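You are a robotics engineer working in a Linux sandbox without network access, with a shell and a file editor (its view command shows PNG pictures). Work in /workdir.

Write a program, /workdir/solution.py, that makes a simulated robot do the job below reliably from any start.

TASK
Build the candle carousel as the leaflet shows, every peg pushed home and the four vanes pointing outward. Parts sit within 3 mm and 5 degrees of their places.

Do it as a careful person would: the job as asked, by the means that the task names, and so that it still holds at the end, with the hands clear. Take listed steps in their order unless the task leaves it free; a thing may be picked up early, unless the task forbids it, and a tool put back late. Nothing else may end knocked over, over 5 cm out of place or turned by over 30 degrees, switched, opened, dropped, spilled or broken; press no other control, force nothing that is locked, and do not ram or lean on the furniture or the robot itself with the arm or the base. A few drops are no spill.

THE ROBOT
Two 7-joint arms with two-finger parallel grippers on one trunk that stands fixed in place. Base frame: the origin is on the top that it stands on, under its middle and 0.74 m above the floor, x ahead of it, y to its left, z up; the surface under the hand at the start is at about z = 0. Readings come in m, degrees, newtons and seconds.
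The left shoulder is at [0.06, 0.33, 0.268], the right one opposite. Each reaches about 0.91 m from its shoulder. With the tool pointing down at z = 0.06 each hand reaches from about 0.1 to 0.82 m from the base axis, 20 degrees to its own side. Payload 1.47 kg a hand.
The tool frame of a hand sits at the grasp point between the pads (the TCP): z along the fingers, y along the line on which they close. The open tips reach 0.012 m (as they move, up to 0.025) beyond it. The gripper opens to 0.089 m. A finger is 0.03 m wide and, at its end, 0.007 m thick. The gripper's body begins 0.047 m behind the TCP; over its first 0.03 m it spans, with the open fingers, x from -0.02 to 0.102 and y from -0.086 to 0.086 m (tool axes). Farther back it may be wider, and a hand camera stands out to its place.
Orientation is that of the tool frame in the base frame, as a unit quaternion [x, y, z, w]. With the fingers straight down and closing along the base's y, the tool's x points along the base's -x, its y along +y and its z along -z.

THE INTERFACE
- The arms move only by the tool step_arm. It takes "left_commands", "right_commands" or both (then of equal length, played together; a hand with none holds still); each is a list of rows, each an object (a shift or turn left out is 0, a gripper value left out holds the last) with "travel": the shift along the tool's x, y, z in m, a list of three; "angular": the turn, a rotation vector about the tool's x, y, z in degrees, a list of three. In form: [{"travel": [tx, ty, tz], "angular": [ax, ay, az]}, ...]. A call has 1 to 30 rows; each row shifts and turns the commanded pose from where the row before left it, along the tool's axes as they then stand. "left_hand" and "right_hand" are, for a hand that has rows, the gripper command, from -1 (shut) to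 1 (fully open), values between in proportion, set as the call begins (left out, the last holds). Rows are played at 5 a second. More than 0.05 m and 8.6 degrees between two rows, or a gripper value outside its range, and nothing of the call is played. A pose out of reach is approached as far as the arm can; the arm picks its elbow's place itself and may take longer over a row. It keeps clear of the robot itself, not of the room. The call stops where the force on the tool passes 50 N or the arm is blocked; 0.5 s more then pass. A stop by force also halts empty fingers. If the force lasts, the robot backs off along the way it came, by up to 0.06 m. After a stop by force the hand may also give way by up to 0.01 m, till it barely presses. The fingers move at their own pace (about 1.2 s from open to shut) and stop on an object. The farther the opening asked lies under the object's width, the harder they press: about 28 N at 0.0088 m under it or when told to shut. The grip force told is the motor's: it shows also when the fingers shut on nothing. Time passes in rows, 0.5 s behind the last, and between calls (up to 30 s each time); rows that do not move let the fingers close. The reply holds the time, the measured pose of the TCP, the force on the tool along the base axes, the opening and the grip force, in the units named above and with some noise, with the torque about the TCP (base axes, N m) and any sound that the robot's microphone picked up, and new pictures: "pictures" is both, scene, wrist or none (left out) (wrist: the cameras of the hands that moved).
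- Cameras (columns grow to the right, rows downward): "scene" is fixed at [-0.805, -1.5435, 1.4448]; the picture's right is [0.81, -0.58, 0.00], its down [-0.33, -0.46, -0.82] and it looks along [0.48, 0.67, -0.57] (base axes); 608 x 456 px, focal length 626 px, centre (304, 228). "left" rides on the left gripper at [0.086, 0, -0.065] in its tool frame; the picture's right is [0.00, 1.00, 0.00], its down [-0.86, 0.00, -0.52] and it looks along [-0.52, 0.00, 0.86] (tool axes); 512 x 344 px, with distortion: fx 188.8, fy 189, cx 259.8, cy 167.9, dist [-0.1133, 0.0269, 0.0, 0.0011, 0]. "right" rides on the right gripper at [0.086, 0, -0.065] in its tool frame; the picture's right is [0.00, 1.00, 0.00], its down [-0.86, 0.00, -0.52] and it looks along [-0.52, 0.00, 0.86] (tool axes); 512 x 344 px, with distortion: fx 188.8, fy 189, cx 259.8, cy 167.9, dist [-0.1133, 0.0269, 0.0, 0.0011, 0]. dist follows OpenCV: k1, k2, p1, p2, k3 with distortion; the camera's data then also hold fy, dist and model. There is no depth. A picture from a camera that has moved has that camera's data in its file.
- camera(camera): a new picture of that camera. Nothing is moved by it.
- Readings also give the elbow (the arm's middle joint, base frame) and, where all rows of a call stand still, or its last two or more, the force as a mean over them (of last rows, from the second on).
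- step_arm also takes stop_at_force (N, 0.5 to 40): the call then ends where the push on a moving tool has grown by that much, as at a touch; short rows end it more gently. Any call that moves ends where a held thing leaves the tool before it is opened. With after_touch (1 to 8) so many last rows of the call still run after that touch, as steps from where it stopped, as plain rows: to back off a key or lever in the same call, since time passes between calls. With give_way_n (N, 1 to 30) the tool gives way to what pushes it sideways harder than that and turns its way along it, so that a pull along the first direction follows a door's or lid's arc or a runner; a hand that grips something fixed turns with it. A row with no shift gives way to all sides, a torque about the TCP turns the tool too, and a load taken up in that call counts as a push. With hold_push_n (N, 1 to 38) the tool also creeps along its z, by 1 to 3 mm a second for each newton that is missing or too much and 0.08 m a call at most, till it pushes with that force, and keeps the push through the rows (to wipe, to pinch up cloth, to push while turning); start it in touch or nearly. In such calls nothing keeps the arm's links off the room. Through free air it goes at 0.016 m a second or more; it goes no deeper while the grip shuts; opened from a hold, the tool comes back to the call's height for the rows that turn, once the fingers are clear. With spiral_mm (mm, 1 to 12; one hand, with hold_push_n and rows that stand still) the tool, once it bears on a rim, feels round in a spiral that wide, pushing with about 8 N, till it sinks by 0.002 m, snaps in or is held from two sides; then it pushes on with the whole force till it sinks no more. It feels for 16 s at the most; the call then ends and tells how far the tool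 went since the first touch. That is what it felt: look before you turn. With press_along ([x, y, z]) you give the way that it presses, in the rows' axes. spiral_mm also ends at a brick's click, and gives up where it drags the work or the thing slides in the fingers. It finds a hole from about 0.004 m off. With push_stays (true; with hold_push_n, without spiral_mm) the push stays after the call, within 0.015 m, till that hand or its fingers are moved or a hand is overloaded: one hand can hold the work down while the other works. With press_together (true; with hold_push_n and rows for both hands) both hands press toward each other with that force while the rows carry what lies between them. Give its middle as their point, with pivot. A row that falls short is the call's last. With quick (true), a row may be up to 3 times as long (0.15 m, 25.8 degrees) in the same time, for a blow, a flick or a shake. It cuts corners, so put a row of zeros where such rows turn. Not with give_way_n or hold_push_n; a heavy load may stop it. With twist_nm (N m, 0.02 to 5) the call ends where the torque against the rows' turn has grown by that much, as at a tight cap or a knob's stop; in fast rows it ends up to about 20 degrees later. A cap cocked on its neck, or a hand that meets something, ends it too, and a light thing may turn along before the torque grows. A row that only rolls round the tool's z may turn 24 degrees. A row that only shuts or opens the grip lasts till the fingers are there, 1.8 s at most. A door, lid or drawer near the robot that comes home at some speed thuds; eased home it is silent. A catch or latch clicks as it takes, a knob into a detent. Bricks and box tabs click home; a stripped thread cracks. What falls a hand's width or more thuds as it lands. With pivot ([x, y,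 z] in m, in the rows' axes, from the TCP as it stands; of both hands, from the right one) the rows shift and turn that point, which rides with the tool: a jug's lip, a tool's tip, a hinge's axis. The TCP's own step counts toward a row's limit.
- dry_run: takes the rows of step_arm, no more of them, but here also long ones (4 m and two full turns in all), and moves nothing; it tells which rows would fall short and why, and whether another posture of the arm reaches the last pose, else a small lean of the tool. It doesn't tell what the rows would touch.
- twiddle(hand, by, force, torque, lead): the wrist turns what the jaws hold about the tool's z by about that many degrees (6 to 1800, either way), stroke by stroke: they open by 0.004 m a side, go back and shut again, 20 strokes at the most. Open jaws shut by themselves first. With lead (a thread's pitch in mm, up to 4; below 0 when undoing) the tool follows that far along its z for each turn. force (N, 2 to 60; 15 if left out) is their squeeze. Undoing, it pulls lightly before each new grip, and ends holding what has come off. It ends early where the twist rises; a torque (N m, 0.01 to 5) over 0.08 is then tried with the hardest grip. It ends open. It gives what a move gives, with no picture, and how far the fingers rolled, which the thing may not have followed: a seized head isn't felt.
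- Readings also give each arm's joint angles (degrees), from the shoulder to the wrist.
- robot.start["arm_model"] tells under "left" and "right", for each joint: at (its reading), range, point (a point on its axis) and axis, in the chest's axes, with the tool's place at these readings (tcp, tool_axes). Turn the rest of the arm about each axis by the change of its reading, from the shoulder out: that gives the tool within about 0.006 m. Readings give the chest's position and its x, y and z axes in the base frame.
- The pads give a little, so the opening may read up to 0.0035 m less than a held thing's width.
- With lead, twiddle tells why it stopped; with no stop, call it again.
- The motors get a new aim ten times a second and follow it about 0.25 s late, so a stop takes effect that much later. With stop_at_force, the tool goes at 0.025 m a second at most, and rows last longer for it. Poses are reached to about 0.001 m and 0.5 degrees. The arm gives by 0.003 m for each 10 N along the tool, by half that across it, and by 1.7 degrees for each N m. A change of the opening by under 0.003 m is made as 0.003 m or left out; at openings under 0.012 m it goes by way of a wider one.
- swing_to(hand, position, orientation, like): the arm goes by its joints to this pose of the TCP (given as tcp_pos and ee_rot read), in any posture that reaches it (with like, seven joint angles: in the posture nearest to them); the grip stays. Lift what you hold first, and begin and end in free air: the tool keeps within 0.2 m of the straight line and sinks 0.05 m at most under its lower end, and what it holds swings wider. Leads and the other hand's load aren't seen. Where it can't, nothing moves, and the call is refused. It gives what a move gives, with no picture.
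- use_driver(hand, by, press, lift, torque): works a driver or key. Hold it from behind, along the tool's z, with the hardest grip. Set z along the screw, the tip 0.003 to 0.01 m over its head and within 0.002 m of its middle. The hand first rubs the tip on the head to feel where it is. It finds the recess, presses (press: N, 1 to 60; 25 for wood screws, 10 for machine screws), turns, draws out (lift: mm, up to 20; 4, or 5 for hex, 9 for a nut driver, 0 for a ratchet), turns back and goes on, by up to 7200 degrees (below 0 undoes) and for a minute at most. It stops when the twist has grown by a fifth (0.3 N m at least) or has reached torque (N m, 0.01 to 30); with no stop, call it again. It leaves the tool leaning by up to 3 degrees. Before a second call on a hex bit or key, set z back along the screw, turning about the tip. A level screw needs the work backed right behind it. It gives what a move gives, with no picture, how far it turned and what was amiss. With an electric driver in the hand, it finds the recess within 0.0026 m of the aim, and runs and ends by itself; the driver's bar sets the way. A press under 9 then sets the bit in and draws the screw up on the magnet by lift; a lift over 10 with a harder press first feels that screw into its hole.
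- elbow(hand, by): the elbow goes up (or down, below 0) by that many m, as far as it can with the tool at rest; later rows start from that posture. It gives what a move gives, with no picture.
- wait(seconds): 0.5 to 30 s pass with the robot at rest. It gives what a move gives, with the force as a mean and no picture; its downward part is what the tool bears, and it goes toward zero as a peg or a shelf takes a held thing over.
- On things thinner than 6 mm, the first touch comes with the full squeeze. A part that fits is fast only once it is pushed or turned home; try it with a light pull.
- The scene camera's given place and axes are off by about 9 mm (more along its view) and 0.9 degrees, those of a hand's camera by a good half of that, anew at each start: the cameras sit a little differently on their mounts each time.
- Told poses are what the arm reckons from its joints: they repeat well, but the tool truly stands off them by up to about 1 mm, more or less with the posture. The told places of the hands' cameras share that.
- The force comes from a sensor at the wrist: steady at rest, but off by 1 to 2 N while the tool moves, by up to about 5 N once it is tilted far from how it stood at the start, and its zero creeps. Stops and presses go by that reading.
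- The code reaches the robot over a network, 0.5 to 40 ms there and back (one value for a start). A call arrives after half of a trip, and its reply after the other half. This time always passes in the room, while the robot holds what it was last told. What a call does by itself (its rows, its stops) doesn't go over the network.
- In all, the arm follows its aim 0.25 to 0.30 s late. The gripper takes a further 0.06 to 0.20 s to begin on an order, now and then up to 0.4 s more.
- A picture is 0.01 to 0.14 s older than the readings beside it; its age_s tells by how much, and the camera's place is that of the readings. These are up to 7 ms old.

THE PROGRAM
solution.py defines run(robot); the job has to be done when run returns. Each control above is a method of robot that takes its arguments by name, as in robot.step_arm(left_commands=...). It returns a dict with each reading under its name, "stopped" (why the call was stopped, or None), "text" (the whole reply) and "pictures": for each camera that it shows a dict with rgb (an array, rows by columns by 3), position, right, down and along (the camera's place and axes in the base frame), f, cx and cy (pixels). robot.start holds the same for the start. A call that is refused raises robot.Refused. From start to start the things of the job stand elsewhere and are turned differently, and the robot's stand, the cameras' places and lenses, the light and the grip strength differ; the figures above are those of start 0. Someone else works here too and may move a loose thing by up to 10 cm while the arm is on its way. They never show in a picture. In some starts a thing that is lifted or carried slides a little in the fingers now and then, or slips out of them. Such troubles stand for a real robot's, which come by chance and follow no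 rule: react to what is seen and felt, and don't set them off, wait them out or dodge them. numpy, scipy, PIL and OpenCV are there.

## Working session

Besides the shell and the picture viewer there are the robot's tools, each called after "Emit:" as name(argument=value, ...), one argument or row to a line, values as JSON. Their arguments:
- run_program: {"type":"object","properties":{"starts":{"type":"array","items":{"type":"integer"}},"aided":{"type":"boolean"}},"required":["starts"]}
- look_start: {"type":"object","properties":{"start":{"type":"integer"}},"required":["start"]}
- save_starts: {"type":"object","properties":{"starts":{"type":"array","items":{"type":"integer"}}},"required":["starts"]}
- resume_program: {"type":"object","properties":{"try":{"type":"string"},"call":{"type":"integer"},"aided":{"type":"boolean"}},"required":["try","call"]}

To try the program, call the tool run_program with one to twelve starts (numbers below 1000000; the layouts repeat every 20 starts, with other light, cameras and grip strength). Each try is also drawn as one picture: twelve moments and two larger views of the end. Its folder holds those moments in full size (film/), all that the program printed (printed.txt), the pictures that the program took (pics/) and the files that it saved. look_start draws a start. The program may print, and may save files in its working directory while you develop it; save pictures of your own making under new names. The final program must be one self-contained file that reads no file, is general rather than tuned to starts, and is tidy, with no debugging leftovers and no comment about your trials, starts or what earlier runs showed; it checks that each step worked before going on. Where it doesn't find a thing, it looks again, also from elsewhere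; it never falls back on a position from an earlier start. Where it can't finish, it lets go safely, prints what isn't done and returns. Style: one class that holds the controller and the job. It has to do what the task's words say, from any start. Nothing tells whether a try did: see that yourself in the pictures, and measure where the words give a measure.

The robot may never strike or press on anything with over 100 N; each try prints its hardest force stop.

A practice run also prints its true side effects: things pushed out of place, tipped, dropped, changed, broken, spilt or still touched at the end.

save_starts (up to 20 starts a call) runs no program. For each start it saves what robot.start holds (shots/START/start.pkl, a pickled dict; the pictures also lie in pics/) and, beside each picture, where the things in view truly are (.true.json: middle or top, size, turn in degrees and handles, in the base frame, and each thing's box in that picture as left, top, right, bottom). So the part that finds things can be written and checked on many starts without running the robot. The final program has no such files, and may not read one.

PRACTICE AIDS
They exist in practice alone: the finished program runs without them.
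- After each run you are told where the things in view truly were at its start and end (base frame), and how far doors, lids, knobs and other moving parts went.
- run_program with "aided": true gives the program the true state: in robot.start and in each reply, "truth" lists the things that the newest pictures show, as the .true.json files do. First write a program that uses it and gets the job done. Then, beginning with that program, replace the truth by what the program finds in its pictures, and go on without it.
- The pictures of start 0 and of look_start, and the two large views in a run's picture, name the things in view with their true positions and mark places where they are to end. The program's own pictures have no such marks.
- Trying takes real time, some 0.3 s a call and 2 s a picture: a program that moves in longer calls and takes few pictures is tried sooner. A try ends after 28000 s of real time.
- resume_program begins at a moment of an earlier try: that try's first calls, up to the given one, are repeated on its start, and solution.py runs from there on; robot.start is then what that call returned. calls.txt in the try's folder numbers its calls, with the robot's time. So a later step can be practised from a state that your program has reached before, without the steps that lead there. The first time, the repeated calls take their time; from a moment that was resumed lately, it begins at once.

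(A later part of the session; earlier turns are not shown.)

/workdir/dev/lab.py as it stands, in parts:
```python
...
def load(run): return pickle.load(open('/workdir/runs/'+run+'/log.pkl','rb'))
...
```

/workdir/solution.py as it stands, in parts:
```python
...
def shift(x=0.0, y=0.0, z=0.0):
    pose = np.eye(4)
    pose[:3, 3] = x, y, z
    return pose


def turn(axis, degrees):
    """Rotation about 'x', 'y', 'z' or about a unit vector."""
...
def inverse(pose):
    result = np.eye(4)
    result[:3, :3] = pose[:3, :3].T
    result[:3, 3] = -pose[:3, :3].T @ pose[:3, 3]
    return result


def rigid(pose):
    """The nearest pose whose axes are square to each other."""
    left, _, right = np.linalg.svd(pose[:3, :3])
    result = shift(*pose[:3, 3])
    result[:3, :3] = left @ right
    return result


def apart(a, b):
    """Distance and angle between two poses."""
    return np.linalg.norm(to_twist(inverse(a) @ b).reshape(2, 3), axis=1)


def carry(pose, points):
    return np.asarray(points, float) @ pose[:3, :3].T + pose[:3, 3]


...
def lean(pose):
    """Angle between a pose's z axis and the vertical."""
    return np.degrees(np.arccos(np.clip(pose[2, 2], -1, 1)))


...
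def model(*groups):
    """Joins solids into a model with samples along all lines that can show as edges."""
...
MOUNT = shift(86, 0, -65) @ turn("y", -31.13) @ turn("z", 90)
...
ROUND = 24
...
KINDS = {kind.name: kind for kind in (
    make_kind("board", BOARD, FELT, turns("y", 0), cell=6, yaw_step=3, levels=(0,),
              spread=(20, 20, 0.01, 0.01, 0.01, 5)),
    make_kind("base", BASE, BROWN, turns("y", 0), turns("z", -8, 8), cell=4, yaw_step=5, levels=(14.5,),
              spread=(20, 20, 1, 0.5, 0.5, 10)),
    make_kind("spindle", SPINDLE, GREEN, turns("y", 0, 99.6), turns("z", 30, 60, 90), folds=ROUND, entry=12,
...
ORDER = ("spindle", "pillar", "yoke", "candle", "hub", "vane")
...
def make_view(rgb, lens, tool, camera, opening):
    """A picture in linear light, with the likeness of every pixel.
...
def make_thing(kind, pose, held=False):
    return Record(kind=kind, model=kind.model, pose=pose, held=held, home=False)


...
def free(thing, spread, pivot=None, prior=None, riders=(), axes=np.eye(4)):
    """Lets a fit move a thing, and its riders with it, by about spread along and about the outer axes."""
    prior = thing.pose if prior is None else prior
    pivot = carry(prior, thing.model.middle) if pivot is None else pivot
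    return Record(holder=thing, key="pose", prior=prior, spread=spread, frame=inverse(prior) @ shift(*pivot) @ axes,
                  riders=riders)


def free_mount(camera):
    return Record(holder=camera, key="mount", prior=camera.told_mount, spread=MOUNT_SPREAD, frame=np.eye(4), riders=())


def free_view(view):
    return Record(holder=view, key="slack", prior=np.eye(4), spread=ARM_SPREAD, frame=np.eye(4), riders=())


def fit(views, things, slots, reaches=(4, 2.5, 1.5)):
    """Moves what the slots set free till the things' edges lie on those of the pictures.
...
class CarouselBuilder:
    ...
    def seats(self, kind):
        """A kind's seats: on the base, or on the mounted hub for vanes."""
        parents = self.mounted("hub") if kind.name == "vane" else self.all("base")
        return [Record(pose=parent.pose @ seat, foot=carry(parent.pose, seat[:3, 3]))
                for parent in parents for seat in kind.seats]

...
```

Emit:
run_program(
  starts=[400,401,402,403,404,405,406,407,408,409],
)

```text
start 400: the program ran to its end; ended at 1320 s after 888 calls; force stops 0; side effects: none; picture: runs/034_start400/film.png
truly, at the start (base frame, m): carousel base middle [0.275, -0.025, 0.028], turned -90.0 degrees; tree spindle middle [0.32, 0.115, 0.102], turned -90.0 degrees; turned pillar middle [0.315, 0.19, 0.082], turned -90.0 degrees; turned pillar middle [0.315, 0.245, 0.082], turned -90.0 degrees; yoke bar middle [0.395, 0.165, 0.02], turned -90.0 degrees; rotor hub middle [0.39, -0.14, 0.022], turned -90.0 degrees; wooden vane middle [0.275, -0.253, 0.028], turned -90.0 degrees; wooden vane middle [0.335, -0.253, 0.028], turned -90.0 degrees; wooden vane middle [0.395, -0.253, 0.028], turned -90.0 degrees; carousel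 candle middle [0.23, 0.115, 0.05], turned -90.0 degrees; carousel candle middle [0.23, 0.16, 0.05], turned -90.0 degrees; carousel candle middle [0.23, 0.205, 0.05], turned -90.0 degrees; carousel candle middle [0.23, 0.25, 0.05], turned -90.0 degrees; yellow t-shirt middle [0.574, 0.136, 0.035], its own corners (two of the hem, then the upper outer ends) [[0.598, 0.076, 0.001], [0.551, 0.127, 0.001], [0.585, 0.242, 0.001], [0.613, 0.16, 0.001]], the middle of its top edge [0.595, 0.152, 0.077], 17% lying open; leaflet middle [0.556, -0.207, 0.133], turned -90.0 degrees; parts board middle [0.29, -0.025, 0.014], turned -90.0 degrees
truly, at the end (base frame, m): carousel base middle [0.275, -0.025, 0.028], turned -90.0 degrees; tree spindle middle [0.275, -0.025, 0.118], turned -105.0 degrees; turned pillar middle [0.275, -0.075, 0.098], turned -89.0 degrees; turned pillar middle [0.275, 0.025, 0.098], turned 15.0 degrees; yoke bar middle [0.276, -0.025, 0.161], turned -90.0 degrees; rotor hub middle [0.275, -0.026, 0.193], turned 134.0 degrees; wooden vane middle [0.319, 0.017, 0.203], turned 44.0 degrees; wooden vane middle [0.233, 0.018, 0.203], turned 134.0 degrees; wooden vane middle [0.232, -0.068, 0.202], turned -136.0 degrees; wooden vane middle [0.318, -0.069, 0.203], turned -46.0 degrees; carousel candle middle [0.223, -0.069, 0.066], turned 14.0 degrees; carousel candle middle [0.327, 0.018, 0.066], turned 30.0 degrees; carousel candle middle [0.223, 0.019, 0.066], turned 135.0 degrees; carousel candle middle [0.327, -0.069, 0.066], turned -60.0 degrees
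The carousel is built.

start 401: the program ran to its end; ended at 1202 s after 848 calls; force stops 0; side effects: none; picture: runs/034_start401/film.png
truly, at the start (base frame, m): carousel base middle [0.234, -0.039, 0.028], turned 107.0 degrees; tree spindle middle [0.32, 0.115, 0.102], turned -90.0 degrees; turned pillar middle [0.315, 0.19, 0.082], turned -90.0 degrees; turned pillar middle [0.315, 0.245, 0.082], turned -90.0 degrees; yoke bar middle [0.395, 0.165, 0.02], turned -90.0 degrees; rotor hub middle [0.402, -0.067, 0.022], turned 7.0 degrees; wooden vane middle [0.173, -0.248, 0.024], turned 111.0 degrees; wooden vane middle [0.275, -0.253, 0.028], turned -90.0 degrees; wooden vane middle [0.335, -0.253, 0.028], turned -90.0 degrees; wooden vane middle [0.395, -0.253, 0.028], turned -90.0 degrees; carousel candle middle [0.23, 0.115, 0.05], turned -90.0 degrees; carousel candle middle [0.23, 0.16, 0.05], turned -90.0 degrees; carousel candle middle [0.23, 0.205, 0.05], turned -90.0 degrees; carousel candle middle [0.23, 0.25, 0.05], turned -90.0 degrees; leaflet middle [0.55, -0.225, 0.133], turned -90.0 degrees; parts board middle [0.29, -0.025, 0.014], turned -90.0 degrees
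truly, at the end (base frame, m): carousel base middle [0.234, -0.039, 0.028], turned 107.0 degrees; tree spindle middle [0.234, -0.039, 0.118], turned -119.0 degrees; turned pillar middle [0.249, -0.087, 0.098], turned -73.0 degrees; turned pillar middle [0.219, 0.008, 0.098], turned 2.0 degrees; yoke bar middle [0.234, -0.04, 0.161], turned -73.0 degrees; rotor hub middle [0.234, -0.039, 0.193], turned -28.0 degrees; wooden vane middle [0.262, 0.015, 0.202], turned 62.0 degrees; wooden vane middle [0.18, -0.011, 0.203], turned 152.0 degrees; wooden vane middle [0.206, -0.093, 0.203], turned -118.0 degrees; wooden vane middle [0.288, -0.067, 0.203], turned -28.0 degrees; carousel candle middle [0.271, 0.018, 0.066], turned -148.0 degrees; carousel candle middle [0.197, -0.096, 0.066], turned -178.0 degrees; carousel candle middle [0.297, -0.066, 0.066], turned -13.0 degrees; carousel candle middle [0.172, -0.013, 0.066], turned 152.0 degrees
The carousel is built.

start 402: the program ran to its end; ended at 1324 s after 875 calls; force stops 0; side effects: none; picture: runs/034_start402/film.png
truly, at the start (base frame, m): carousel base middle [0.294, -0.014, 0.028], turned -77.0 degrees; tree spindle middle [0.37, 0.165, 0.102], turned -90.0 degrees; turned pillar middle [0.365, 0.24, 0.082], turned -90.0 degrees; turned pillar middle [0.365, 0.295, 0.082], turned -90.0 degrees; yoke bar middle [0.445, 0.215, 0.02], turned -90.0 degrees; rotor hub middle [0.44, -0.09, 0.022], turned -90.0 degrees; wooden vane middle [0.194, -0.232, 0.012], turned -49.0 degrees; wooden vane middle [0.325, -0.203, 0.028], turned -90.0 degrees; wooden vane middle [0.385, -0.203, 0.028], turned -90.0 degrees; wooden vane middle [0.445, -0.203, 0.028], turned -90.0 degrees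; carousel candle middle [0.28, 0.165, 0.05], turned -90.0 degrees; carousel candle middle [0.28, 0.21, 0.05], turned -90.0 degrees; carousel candle middle [0.28, 0.255, 0.05], turned -90.0 degrees; carousel candle middle [0.28, 0.3, 0.05], turned -90.0 degrees; yellow t-shirt middle [0.624, 0.186, 0.035], its own corners (two of the hem, then the upper outer ends) [[0.648, 0.126, 0.001], [0.601, 0.177, 0.001], [0.635, 0.292, 0.001], [0.663, 0.21, 0.001]], the middle of its top edge [0.645, 0.202, 0.077], 17% lying open; parts board middle [0.34, 0.025, 0.014], turned -90.0 degrees
truly, at the end (base frame, m): carousel base middle [0.294, -0.014, 0.028], turned -77.0 degrees; tree spindle middle [0.294, -0.014, 0.118], turned -123.0 degrees; turned pillar middle [0.305, -0.063, 0.098], turned -77.0 degrees; turned pillar middle [0.283, 0.034, 0.098], turned 13.0 degrees; yoke bar middle [0.294, -0.014, 0.161], turned -77.0 degrees; rotor hub middle [0.294, -0.015, 0.193], turned -32.0 degrees; wooden vane middle [0.326, 0.037, 0.203], turned 58.0 degrees; wooden vane middle [0.242, 0.018, 0.203], turned 148.0 degrees; wooden vane middle [0.262, -0.066, 0.203], turned -122.0 degrees; wooden vane middle [0.346, -0.047, 0.203], turned -32.0 degrees; carousel candle middle [0.253, -0.069, 0.066], turned 178.0 degrees; carousel candle middle [0.335, 0.04, 0.066], turned -17.0 degrees; carousel candle middle [0.234, 0.017, 0.066], turned 147.0 degrees; carousel candle middle [0.355, -0.045, 0.066], turned -46.0 degrees
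Setback: the hub is not where it was.
The carousel is built.

start 403: the program ran to its end; ended at 1318 s after 884 calls; force stops 0; side effects: none; picture: runs/034_start403/film.png
truly, at the start (base frame, m): carousel base middle [0.275, -0.025, 0.028], turned -90.0 degrees; tree spindle middle [0.32, 0.115, 0.102], turned -90.0 degrees; turned pillar middle [0.315, 0.19, 0.082], turned -90.0 degrees; turned pillar middle [0.315, 0.245, 0.082], turned -90.0 degrees; yoke bar middle [0.4, 0.13, 0.02], turned -92.0 degrees; rotor hub middle [0.339, -0.156, 0.022], turned 91.0 degrees; wooden vane middle [0.162, -0.24, 0.015], turned -40.0 degrees; wooden vane middle [0.275, -0.253, 0.028], turned -90.0 degrees; wooden vane middle [0.335, -0.253, 0.028], turned -90.0 degrees; wooden vane middle [0.395, -0.253, 0.028], turned -90.0 degrees; carousel candle middle [0.23, 0.115, 0.05], turned -90.0 degrees; carousel candle middle [0.23, 0.16, 0.05], turned -90.0 degrees; carousel candle middle [0.23, 0.205, 0.05], turned -90.0 degrees; carousel candle middle [0.23, 0.25, 0.05], turned -90.0 degrees; yellow t-shirt middle [0.574, 0.136, 0.035], its own corners (two of the hem, then the upper outer ends) [[0.598, 0.076, 0.001], [0.551, 0.127, 0.001], [0.585, 0.242, 0.001], [0.613, 0.16, 0.001]], the middle of its top edge [0.595, 0.152, 0.077], 17% lying open; leaflet middle [0.55, -0.225, 0.133], turned -90.0 degrees
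truly, at the end (base frame, m): carousel base middle [0.275, -0.025, 0.028], turned -90.0 degrees; tree spindle middle [0.275, -0.025, 0.118], turned -101.0 degrees; turned pillar middle [0.275, -0.075, 0.098], turned -90.0 degrees; turned pillar middle [0.275, 0.025, 0.098], turned 16.0 degrees; yoke bar middle [0.275, -0.026, 0.161], turned -90.0 degrees; rotor hub middle [0.275, -0.025, 0.193], turned -135.0 degrees; wooden vane middle [0.318, 0.018, 0.203], turned 45.0 degrees; wooden vane middle [0.232, 0.018, 0.203], turned 135.0 degrees; wooden vane middle [0.232, -0.068, 0.203], turned -135.0 degrees; wooden vane middle [0.318, -0.068, 0.203], turned -45.0 degrees; carousel candle middle [0.223, -0.069, 0.066], turned 6.0 degrees; carousel candle middle [0.327, 0.019, 0.066], turned -30.0 degrees; carousel candle middle [0.223, 0.018, 0.066], turned 18.0 degrees; carousel candle middle [0.327, -0.069, 0.066], turned -135.0 degrees
Setback: the fingers closed to 0.0 mm on the yoke.
The carousel is built.

start 404: the program ran to its end; ended at 1248 s after 886 calls; force stops 0; side effects: none; picture: runs/034_start404/film.png
truly, at the start (base frame, m): carousel base middle [0.325, 0.025, 0.028], turned -90.0 degrees; tree spindle middle [0.37, 0.165, 0.102], turned -90.0 degrees; turned pillar middle [0.365, 0.24, 0.082], turned -90.0 degrees; turned pillar middle [0.365, 0.295, 0.082], turned -90.0 degrees; yoke bar middle [0.46, 0.182, 0.02], turned 75.0 degrees; rotor hub middle [0.44, -0.09, 0.022], turned -90.0 degrees; wooden vane middle [0.162, -0.206, 0.017], turned 171.0 degrees; wooden vane middle [0.325, -0.203, 0.028], turned -90.0 degrees; wooden vane middle [0.385, -0.203, 0.028], turned -90.0 degrees; wooden vane middle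 [0.339, -0.12, 0.024], turned -174.0 degrees; carousel candle middle [0.28, 0.165, 0.05], turned -90.0 degrees; carousel candle middle [0.28, 0.21, 0.05], turned -90.0 degrees; carousel candle middle [0.28, 0.255, 0.05], turned -90.0 degrees; carousel candle middle [0.28, 0.3, 0.05], turned -90.0 degrees; leaflet middle [0.6, -0.175, 0.133], turned -90.0 degrees; parts board middle [0.34, 0.025, 0.014], turned -90.0 degrees
truly, at the end (base frame, m): carousel base middle [0.326, 0.025, 0.028], turned -90.0 degrees; tree spindle middle [0.326, 0.025, 0.118], turned -120.0 degrees; turned pillar middle [0.325, -0.025, 0.098], turned -90.0 degrees; turned pillar middle [0.326, 0.075, 0.098], turned 0.0 degrees; yoke bar middle [0.326, 0.025, 0.161], turned 90.0 degrees; rotor hub middle [0.326, 0.025, 0.193], turned 135.0 degrees; wooden vane middle [0.369, 0.068, 0.203], turned 45.0 degrees; wooden vane middle [0.283, -0.018, 0.203], turned -135.0 degrees; wooden vane middle [0.369, -0.018, 0.203], turned -45.0 degrees; wooden vane middle [0.283, 0.068, 0.203], turned 135.0 degrees; carousel candle middle [0.273, -0.019, 0.066], turned 15.0 degrees; carousel candle middle [0.378, 0.069, 0.066], turned 30.0 degrees; carousel candle middle [0.273, 0.069, 0.066], turned 135.0 degrees; carousel candle middle [0.378, -0.019, 0.066], turned -75.0 degrees
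The carousel is built.

start 405: the program ran to its end; ended at 1179 s after 838 calls; force stops 0; side effects: none; picture: runs/034_start405/film.png
truly, at the start (base frame, m): carousel base middle [0.325, 0.025, 0.028], turned -90.0 degrees; tree spindle middle [0.37, 0.165, 0.102], turned -90.0 degrees; turned pillar middle [0.365, 0.24, 0.082], turned -90.0 degrees; turned pillar middle [0.365, 0.295, 0.082], turned -90.0 degrees; yoke bar middle [0.445, 0.215, 0.02], turned -90.0 degrees; rotor hub middle [0.44, -0.09, 0.022], turned -90.0 degrees; wooden vane middle [0.134, -0.174, 0.011], turned 141.0 degrees; wooden vane middle [0.325, -0.203, 0.028], turned -90.0 degrees; wooden vane middle [0.385, -0.203, 0.028], turned -90.0 degrees; wooden vane middle [0.445, -0.203, 0.028], turned -90.0 degrees; carousel candle middle [0.28, 0.165, 0.05], turned -90.0 degrees; carousel candle middle [0.28, 0.21, 0.05], turned -90.0 degrees; carousel candle middle [0.28, 0.255, 0.05], turned -90.0 degrees; carousel candle middle [0.28, 0.3, 0.05], turned -90.0 degrees; leaflet middle [0.6, -0.175, 0.133], turned -90.0 degrees; parts board middle [0.34, 0.025, 0.014], turned -90.0 degrees
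truly, at the end (base frame, m): carousel base middle [0.325, 0.025, 0.028], turned -90.0 degrees; tree spindle middle [0.325, 0.025, 0.118], turned -119.0 degrees; turned pillar middle [0.325, -0.025, 0.098], turned -90.0 degrees; turned pillar middle [0.325, 0.075, 0.098], turned 0.0 degrees; yoke bar middle [0.325, 0.025, 0.161], turned -90.0 degrees; rotor hub middle [0.325, 0.025, 0.193], turned 135.0 degrees; wooden vane middle [0.368, 0.069, 0.203], turned 45.0 degrees; wooden vane middle [0.282, 0.068, 0.202], turned 135.0 degrees; wooden vane middle [0.282, -0.017, 0.203], turned -135.0 degrees; wooden vane middle [0.368, -0.017, 0.203], turned -45.0 degrees; carousel candle middle [0.273, -0.019, 0.066], turned 15.0 degrees; carousel candle middle [0.377, 0.069, 0.066], turned 29.0 degrees; carousel candle middle [0.273, 0.069, 0.066], turned 135.0 degrees; carousel candle middle [0.378, -0.019, 0.066], turned -59.0 degrees
The carousel is built.

start 406: the program ran to its end; ended at 1113 s after 763 calls; force stops 0; side effects: none; picture: runs/034_start406/film.png
truly, at the start (base frame, m): carousel base middle [0.275, -0.025, 0.028], turned -90.0 degrees; tree spindle middle [0.32, 0.115, 0.102], turned -90.0 degrees; turned pillar middle [0.315, 0.19, 0.082], turned -90.0 degrees; turned pillar middle [0.315, 0.245, 0.082], turned -90.0 degrees; yoke bar middle [0.404, 0.127, 0.02], turned 91.0 degrees; rotor hub middle [0.39, -0.14, 0.022], turned -90.0 degrees; wooden vane middle [0.128, -0.231, 0.013], turned -130.0 degrees; wooden vane middle [0.275, -0.253, 0.028], turned -90.0 degrees; wooden vane middle [0.335, -0.253, 0.028], turned -90.0 degrees; wooden vane middle [0.395, -0.253, 0.028], turned -90.0 degrees; carousel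 candle middle [0.23, 0.115, 0.05], turned -90.0 degrees; carousel candle middle [0.23, 0.16, 0.05], turned -90.0 degrees; carousel candle middle [0.23, 0.205, 0.05], turned -90.0 degrees; carousel candle middle [0.23, 0.25, 0.05], turned -90.0 degrees; leaflet middle [0.55, -0.225, 0.133], turned -90.0 degrees; parts board middle [0.29, -0.025, 0.014], turned -90.0 degrees
truly, at the end (base frame, m): carousel base middle [0.275, -0.025, 0.028], turned -90.0 degrees; tree spindle middle [0.275, -0.025, 0.118], turned -120.0 degrees; turned pillar middle [0.275, -0.075, 0.098], turned -90.0 degrees; turned pillar middle [0.275, 0.025, 0.098], turned 15.0 degrees; yoke bar middle [0.275, -0.025, 0.161], turned 90.0 degrees; rotor hub middle [0.275, -0.025, 0.193], turned 135.0 degrees; wooden vane middle [0.232, -0.068, 0.203], turned -135.0 degrees; wooden vane middle [0.232, 0.018, 0.203], turned 135.0 degrees; wooden vane middle [0.318, -0.068, 0.203], turned -45.0 degrees; wooden vane middle [0.318, 0.018, 0.202], turned 45.0 degrees; carousel candle middle [0.223, -0.069, 0.066], turned 15.0 degrees; carousel candle middle [0.327, 0.019, 0.066], turned 29.0 degrees; carousel candle middle [0.223, 0.018, 0.066], turned 135.0 degrees; carousel candle middle [0.327, -0.069, 0.066], turned -60.0 degrees
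The carousel is built.

start 407: the program ran to its end; ended at 1194 s after 824 calls; force stops 0; side effects: none; picture: runs/034_start407/film.png
truly, at the start (base frame, m): carousel base middle [0.276, 0.013, 0.028], turned -35.0 degrees; tree spindle middle [0.345, 0.183, 0.102], turned -97.0 degrees; turned pillar middle [0.365, 0.24, 0.082], turned -90.0 degrees; turned pillar middle [0.365, 0.295, 0.082], turned -90.0 degrees; yoke bar middle [0.431, 0.244, 0.02], turned 78.0 degrees; rotor hub middle [0.44, -0.09, 0.022], turned -90.0 degrees; wooden vane middle [0.202, -0.21, 0.015], turned -63.0 degrees; wooden vane middle [0.325, -0.203, 0.028], turned -90.0 degrees; wooden vane middle [0.385, -0.203, 0.028], turned -90.0 degrees; wooden vane middle [0.445, -0.203, 0.028], turned -90.0 degrees; carousel candle middle [0.28, 0.165, 0.05], turned -90.0 degrees; carousel candle middle [0.28, 0.21, 0.05], turned -90.0 degrees; carousel candle middle [0.28, 0.255, 0.05], turned -90.0 degrees; carousel candle middle [0.28, 0.3, 0.05], turned -90.0 degrees; leaflet middle [0.6, -0.175, 0.133], turned -90.0 degrees; parts board middle [0.34, 0.025, 0.014], turned -90.0 degrees
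truly, at the end (base frame, m): carousel base middle [0.276, 0.013, 0.028], turned -35.0 degrees; tree spindle middle [0.276, 0.013, 0.118], turned -125.0 degrees; turned pillar middle [0.317, -0.016, 0.098], turned -35.0 degrees; turned pillar middle [0.235, 0.042, 0.098], turned 85.0 degrees; yoke bar middle [0.276, 0.013, 0.161], turned 145.0 degrees; rotor hub middle [0.276, 0.013, 0.193], turned -170.0 degrees; wooden vane middle [0.217, 0.002, 0.203], turned -170.0 degrees; wooden vane middle [0.266, 0.073, 0.203], turned 100.0 degrees; wooden vane middle [0.336, 0.023, 0.203], turned 10.0 degrees; wooden vane middle [0.287, -0.047, 0.203], turned -80.0 degrees; carousel candle middle [0.211, -0.005, 0.066], turned 175.0 degrees; carousel candle middle [0.342, 0.031, 0.066], turned 10.0 degrees; carousel candle middle [0.27, 0.081, 0.066], turned 39.0 degrees; carousel candle middle [0.282, -0.055, 0.066], turned -170.0 degrees
The carousel is built.

start 408: the program ran to its end; ended at 1223 s after 828 calls; force stops 0; side effects: none; picture: runs/034_start408/film.png
truly, at the start (base frame, m): carousel base middle [0.325, 0.025, 0.028], turned -90.0 degrees; tree spindle middle [0.337, 0.185, 0.102], turned 12.0 degrees; turned pillar middle [0.365, 0.24, 0.082], turned -90.0 degrees; turned pillar middle [0.365, 0.295, 0.082], turned -90.0 degrees; yoke bar middle [0.445, 0.215, 0.02], turned -90.0 degrees; rotor hub middle [0.44, -0.09, 0.022], turned -90.0 degrees; wooden vane middle [0.227, -0.255, 0.018], turned -171.0 degrees; wooden vane middle [0.325, -0.203, 0.028], turned -90.0 degrees; wooden vane middle [0.385, -0.203, 0.028], turned -90.0 degrees; wooden vane middle [0.445, -0.203, 0.028], turned -90.0 degrees; carousel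 candle middle [0.28, 0.165, 0.05], turned -90.0 degrees; carousel candle middle [0.28, 0.21, 0.05], turned -90.0 degrees; carousel candle middle [0.28, 0.255, 0.05], turned -90.0 degrees; carousel candle middle [0.28, 0.3, 0.05], turned -90.0 degrees; yellow t-shirt middle [0.624, 0.186, 0.035], its own corners (two of the hem, then the upper outer ends) [[0.648, 0.126, 0.001], [0.601, 0.177, 0.001], [0.635, 0.292, 0.001], [0.663, 0.21, 0.001]], the middle of its top edge [0.645, 0.202, 0.077], 17% lying open; leaflet middle [0.606, -0.143, 0.133], turned -91.0 degrees
truly, at the end (base frame, m): carousel base middle [0.325, 0.025, 0.028], turned -90.0 degrees; tree spindle middle [0.325, 0.025, 0.118], turned -16.0 degrees; turned pillar middle [0.325, -0.025, 0.098], turned -90.0 degrees; turned pillar middle [0.325, 0.075, 0.098], turned 0.0 degrees; yoke bar middle [0.325, 0.025, 0.161], turned -90.0 degrees; rotor hub middle [0.325, 0.025, 0.193], turned 135.0 degrees; wooden vane middle [0.367, 0.068, 0.203], turned 45.0 degrees; wooden vane middle [0.281, 0.067, 0.202], turned 135.0 degrees; wooden vane middle [0.282, -0.018, 0.203], turned -135.0 degrees; wooden vane middle [0.368, -0.018, 0.203], turned -45.0 degrees; carousel candle middle [0.273, -0.019, 0.066], turned 15.0 degrees; carousel candle middle [0.377, 0.069, 0.066], turned 30.0 degrees; carousel candle middle [0.273, 0.068, 0.066], turned 135.0 degrees; carousel candle middle [0.377, -0.019, 0.066], turned -59.0 degrees
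The carousel is built.

start 409: the program ran to its end; ended at 1289 s after 894 calls; force stops 0; side effects: none; picture: runs/034_start409/film.png
truly, at the start (base frame, m): carousel base middle [0.293, -0.014, 0.028], turned 89.0 degrees; tree spindle middle [0.431, 0.007, 0.102], turned 110.0 degrees; turned pillar middle [0.365, 0.24, 0.082], turned -90.0 degrees; turned pillar middle [0.365, 0.295, 0.082], turned -90.0 degrees; yoke bar middle [0.426, 0.198, 0.02], turned -73.0 degrees; rotor hub middle [0.44, -0.09, 0.022], turned -90.0 degrees; wooden vane middle [0.157, -0.198, 0.007], turned -105.0 degrees; wooden vane middle [0.325, -0.203, 0.028], turned -90.0 degrees; wooden vane middle [0.385, -0.203, 0.028], turned -90.0 degrees; wooden vane middle [0.445, -0.203, 0.028], turned -90.0 degrees; carousel candle middle [0.28, 0.165, 0.05], turned -90.0 degrees; carousel candle middle [0.28, 0.21, 0.05], turned -90.0 degrees; carousel candle middle [0.28, 0.255, 0.05], turned -90.0 degrees; carousel candle middle [0.28, 0.3, 0.05], turned -90.0 degrees; leaflet middle [0.6, -0.175, 0.133], turned -90.0 degrees; parts board middle [0.34, 0.025, 0.014], turned -90.0 degrees
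truly, at the end (base frame, m): carousel base middle [0.293, -0.014, 0.028], turned 89.0 degrees; tree spindle middle [0.294, -0.014, 0.118], turned 88.0 degrees; turned pillar middle [0.293, -0.064, 0.098], turned -91.0 degrees; turned pillar middle [0.294, 0.036, 0.098], turned -1.0 degrees; yoke bar middle [0.293, -0.014, 0.161], turned 89.0 degrees; rotor hub middle [0.293, -0.014, 0.193], turned -137.0 degrees; wooden vane middle [0.252, 0.03, 0.202], turned 133.0 degrees; wooden vane middle [0.338, 0.027, 0.203], turned 43.0 degrees; carousel candle middle [0.242, 0.03, 0.066], turned -148.0 degrees; carousel candle middle [0.24, -0.057, 0.066], turned -130.0 degrees; carousel candle middle [0.346, 0.028, 0.066], turned -166.0 degrees; carousel candle middle [0.345, -0.059, 0.066], turned -153.0 degrees
Setback: the left arm: stopped in row 5 (left hand): the held thing left the tool; the commanded pose is now the measured one.
The carousel is built.
```

```bash
cd /workdir && md5sum solution.py && ls runs/034_start409 && ls runs/034_start409/pics | tail -24 && cat runs/034_start409/printed.txt && grep -n "left the tool" runs/034_start409/calls.txt | cut -c1-260; head -3 runs/034_start409/calls.txt | cut -c1-300
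```

```text
50ec254637903050d65b3ce252d5bf3a  solution.py
calls.txt
film
film.png
pics
printed.txt
solution.py
893_right.json
893_right.png
895_right.json
895_right.png
900_right.json
900_right.png
922_right.json
922_right.png
928_left.json
928_left.png
931_left.json
931_left.png
933_left.json
933_left.png
935_left.json
935_left.png
940_right.json
940_right.png
943_right.json
943_right.png
945_right.json
945_right.png
947_right.json
947_right.png
Setback: the left arm: stopped in row 5 (left hand): the held thing left the tool; the commanded pose is now the measured one.
The carousel is built.
1 1.4 s step_arm
2 5.6 s step_arm
3 6.9 s step_arm
```

View /workdir/runs/034_start409/film.png

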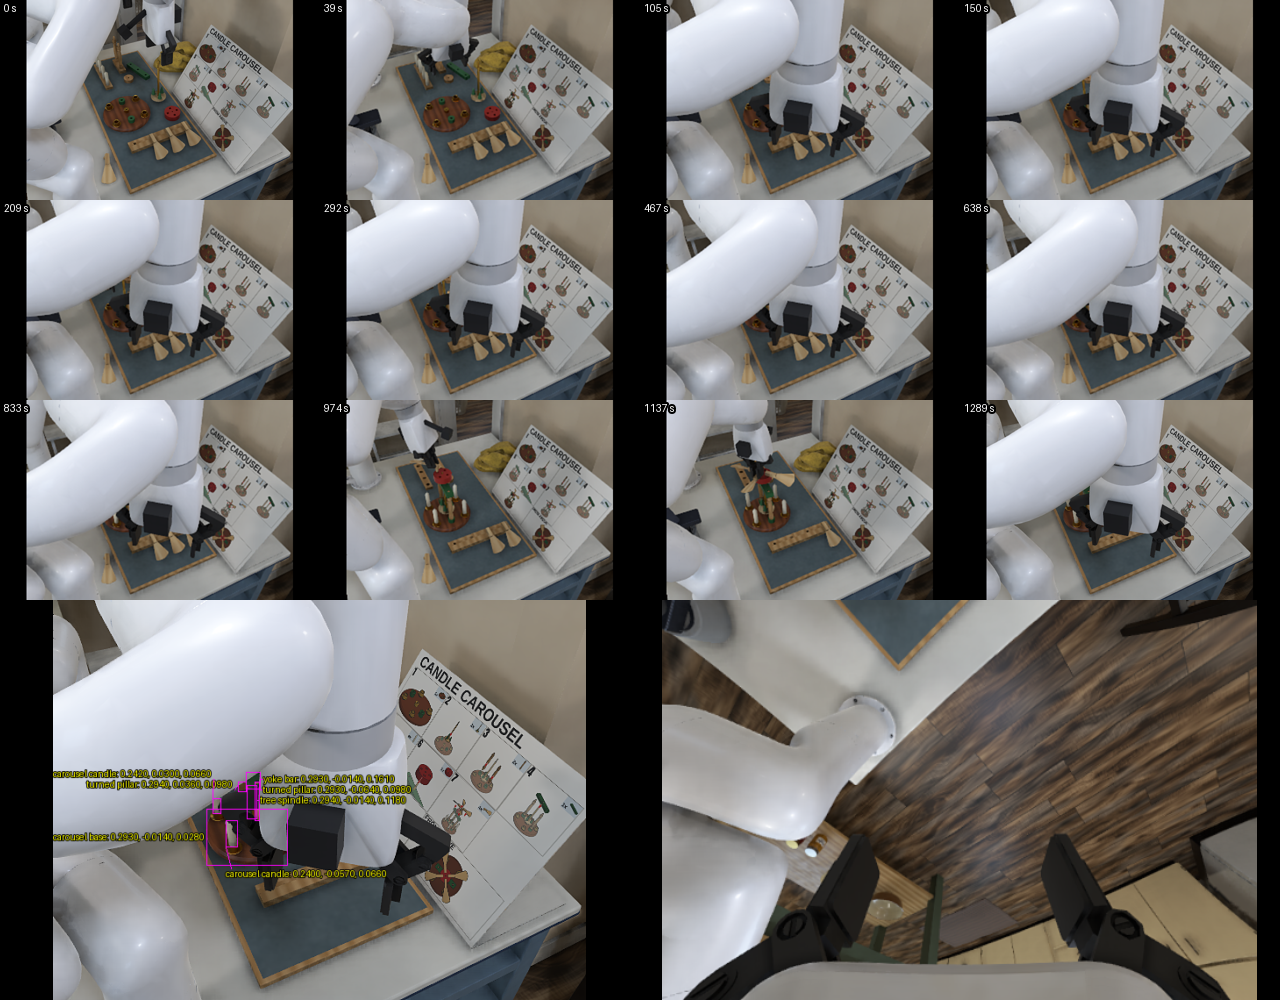

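```bash
cd /workdir && timeout 60 python3 - <<'E'
import cv2, numpy as np, json
d='runs/034_start409/pics/'
names=['928_left','931_left','933_left','935_left','940_right','943_right','945_right','947_right']
print(json.load(open(d+names[0]+'.json')))
tiles=[]
for n in names:
    im=cv2.imread(d+n+'.png'); j=json.load(open(d+n+'.json'))
    p=np.array([0.293,-0.014,0.15])-np.array(j['position'])
    c=np.array([np.dot(p,j[k]) for k in ('right','down','along')])
    u,v=int(j['cx']+188*c[0]/c[2]),int(j['cy']+188*c[1]/c[2])
    big=cv2.copyMakeBorder(im,200,200,200,200,cv2.BORDER_CONSTANT)
    t=big[v+200-115:v+200+115,u+200-115:u+200+115]
    t=cv2.resize(t,(400,400),interpolation=cv2.INTER_CUBIC); cv2.putText(t,n,(5,18),0,0.6,(0,255,255),2); tiles.append(t)
cv2.imwrite('pics/end409.png',np.vstack([np.hstack(tiles[:4]),np.hstack(tiles[4:])]))
E
```

```text
{'position': [0.2284, 0.1708, 0.3562], 'right': [-0.0057, 1.0, 0.0021], 'down': [0.9611, 0.0048, 0.2762], 'along': [0.2762, 0.0036, -0.9611], 'f': 188.8, 'cx': 259.8, 'cy': 167.9, 'fy': 189.0, 'dist': [-0.1133, 0.0269, 0.0, 0.0011, 0], 'model': 'radial', 'age_s': 0.015}
```

View /workdir/pics/end409.png

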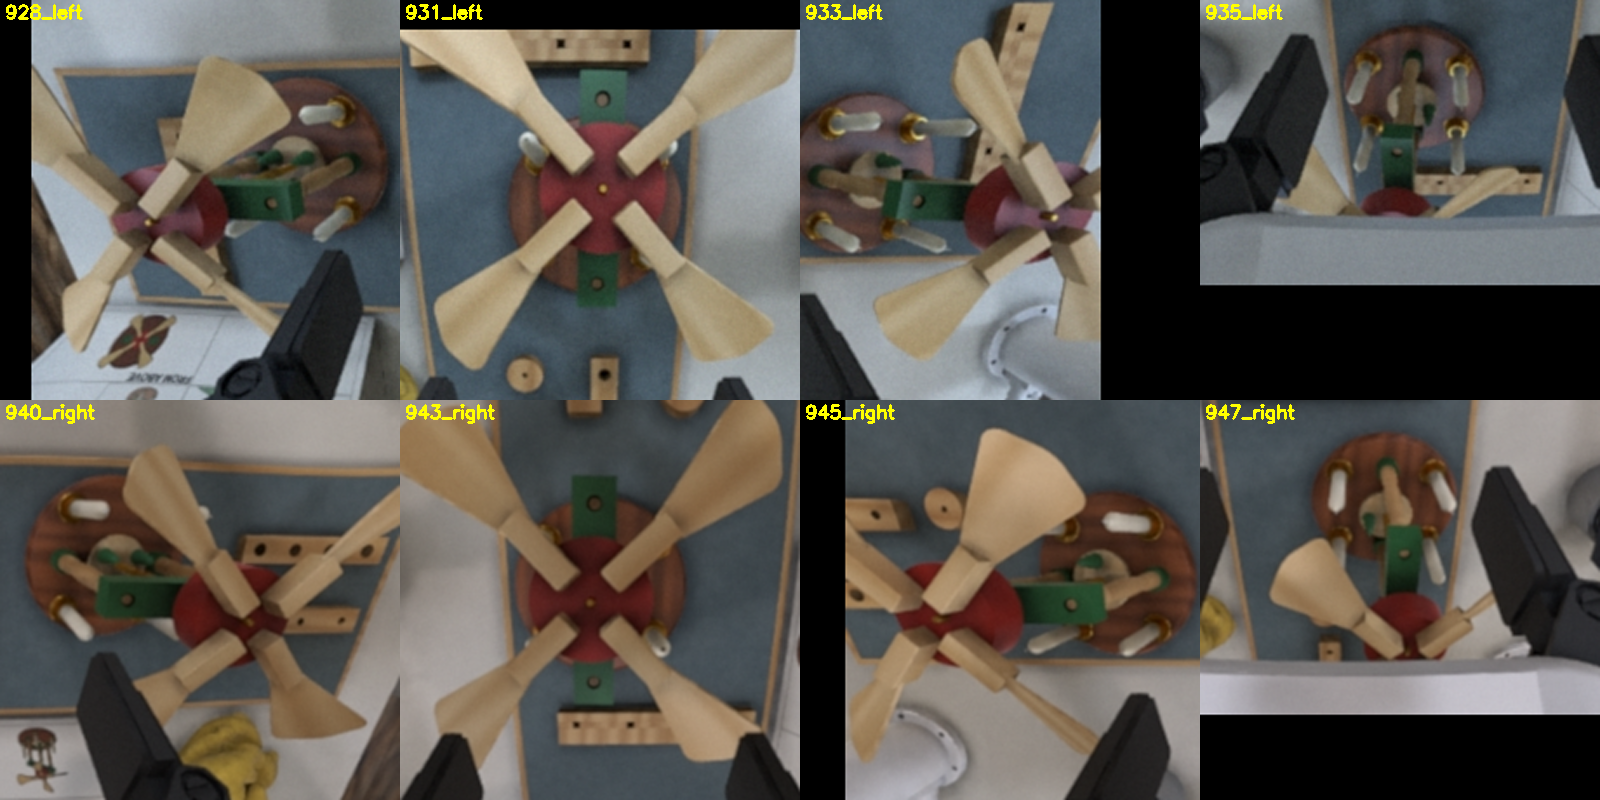

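```bash
cd /workdir && cat > dev/endfit.py <<'E'
# python3 dev/endfit.py RUN x y yaw : measures every part in the last 8 pictures against its place on the true base
import sys, glob, json, cv2, numpy as np
sys.path.insert(0, '/workdir')
from solution import *
run, (x, y, yaw) = sys.argv[1], map(float, sys.argv[2:5])
files = sorted((f for f in glob.glob(f'/workdir/runs/{run}/pics/*.json') if 'scene' not in f and 'true' not in f),
               key=lambda f: int(f.split('/')[-1].split('_')[0]))[-8:]
cams = {n: Record(mount=MOUNT, told_mount=MOUNT) for n in ('left', 'right')}
views = []
for f in files:
    p = json.load(open(f)); c = shift(*1000 * np.array(p['position'])); c[:3, :3] = np.array([p['right'], p['down'], p['along']]).T
    views.append(make_view(cv2.imread(f[:-4] + 'png')[..., ::-1], (p['f'], p['fy'], p['cx'], p['cy'], *p['dist']),
                           rigid(c) @ inverse(MOUNT), cams['left' if 'left' in f else 'right'], 89))
B = shift(x, y, 12) @ turn('z', yaw)
things = [make_thing(KINDS['base'], B)]
for n in ORDER:
    things += [make_thing(KINDS[n], (B @ KINDS['hub'].seats[0] if n == 'vane' else B) @ s) for s in KINDS[n].seats]
places = [inverse(B) @ t.pose for t in things]
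mounts = [free_mount(c) for c in cams.values()]
fit(views, things, [free(things[0], (1, 1, 1, .3, .3, 1), riders=things[1:])] + mounts, (12, 8, 5, 3, 2))
fit(views, things, [free(t, (3, 3, 3, 4, 4, 4)) for t in things] + mounts + [free_view(v) for v in views], (4, 3, 2, 1.5))
for t, place in zip(things[1:], places[1:]):
    want = things[0].pose @ place
    print(f'{t.kind.name:8s} off', (carry(t.pose, t.model.middle) - carry(want, t.model.middle)).round(1),
          'angle %.1f' % (lean(inverse(want) @ t.pose) if t.kind.folds == ROUND else apart(want, t.pose)[1]), 'score %.2f' % t.score)
E
timeout 200 python3 dev/endfit.py 034_start409 293 -14 89
timeout 60 python3 - <<'E'
import glob,cv2,numpy as np
for run in ('034_start402','034_start403','034_start409'):
    print(run,' '.join(f.split('/')[-1][:-4].replace('_left','L').replace('_right','R') for f in sorted(glob.glob(f'/workdir/runs/{run}/pics/*.png'))))
E
```

```text
spindle  off [-0.   0.6  0.2] angle 0.5 score 0.65
pillar   off [-0.   0.2  1.1] angle 0.4 score 0.69
pillar   off [-0.3  0.6  1.3] angle 0.1 score 0.67
yoke     off [-0.5  0.5  0.7] angle 0.4 score 0.74
candle   off [0.4 0.4 0.8] angle 0.3 score 0.80
candle   off [-0.3 -0.1  0.7] angle 0.8 score 0.84
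candle   off [-0.3  0.4  1.5] angle 0.5 score 0.76
candle   off [-0.5 -0.   1. ] angle 0.1 score 0.89
hub      off [-0.5  0.8  0.4] angle 4.1 score 0.68
vane     off [-0.2  1.5 -1.3] angle 3.1 score 0.73
vane     off [-1.3  0.9 -0.9] angle 2.8 score 0.75
vane     off [-0.8 -0.1 -0.1] angle 2.7 score 0.81
vane     off [ 0.1  0.6 -0.6] angle 2.5 score 0.81
034_start402 000L 000R 000_scene 006L 010L 013L 015L 024R 027R 031R 033R 048L 057L 059L 064L 089L 102L 110L 112L 118L 142L 155L 163L 165L 169L 192L 207L 215L 217L 222L 297L 310L 317L 320L 325L 349L 362L 372L 374L 379L 403L 417L 424L 426L 431L 454L 470L 478L 480L 485L 509L 528R 536L 539L 541L 543L 549R 551R 553R 555R 573L 581L 583L 587L 637L 648R 656R 659R 664R 688R 707R 714R 716R 721R 745R 760R 770R 772R 777R 800R 818L 828L 830L 835L 860L 863L 866L 869L 871L 876R 878R 880R 882R 894R 908L 911L 913L 915L 923R 925R 927R 930R
034_start403 000L 000R 000_scene 006L 009L 011L 014L 021R 024R 026R 030R 044L 054L 057L 061L 085L 098L 106L 108L 114L 140L 154L 163L 165L 170L 194L 209L 222L 226L 228L 230L 237R 239R 241R 244R 267R 276R 278R 283R 358R 377L 386L 388L 395L 417L 435L 443L 445L 450L 473L 485L 492L 494L 500L 523L 535L 544L 546L 551L 574L 592R 601R 603R 608R 650R 663R 672R 674R 679R 681R 705R 722R 729R 731R 736R 760R 775R 786R 788R 793R 820R 833L 840L 843L 848L 871L 874L 876L 878L 880L 886R 888R 890R 892R 911L 922L 924L 926L 928L 934R 936R 938R 940R
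034_start409 000L 000R 000_scene 006L 009L 011L 014L 021R 024R 026R 029R 049L 059L 062L 066L 093L 106L 114L 116L 122L 146L 159L 168L 170L 174L 198L 214L 231L 233L 236L 239L 245R 247R 249R 252R 272L 280L 282L 288L 363L 378L 386L 389L 394L 433L 446L 454L 456L 462L 485L 501L 511L 513L 518L 541L 560L 568L 570L 576L 610L 632R 640R 642R 646R 691R 706R 714R 716R 721R 748R 767R 775R 777R 782R 812R 828R 836R 838R 843R 845R 868R 886R 893R 895R 900R 922R 928L 931L 933L 935L 940R 943R 945R 947R
```

```bash
cd /workdir && timeout 60 python3 - <<'E'
import cv2, numpy as np
rows=[('034_start402',['027_right','528_right','551_right']),('034_start403',['009_left','209_left','226_left']),('034_start409',['009_left','214_left','233_left'])]
out=[]
for run,names in rows:
    r=[]
    for n in names:
        im=cv2.imread(f'runs/{run}/pics/{n}.png'); cv2.putText(im,run[-3:]+' '+n,(5,18),0,0.6,(0,255,255),2); r.append(im)
    out.append(np.hstack(r))
cv2.imwrite('pics/setbacks.png',np.vstack(out))
E
```

```text
(no output)
```

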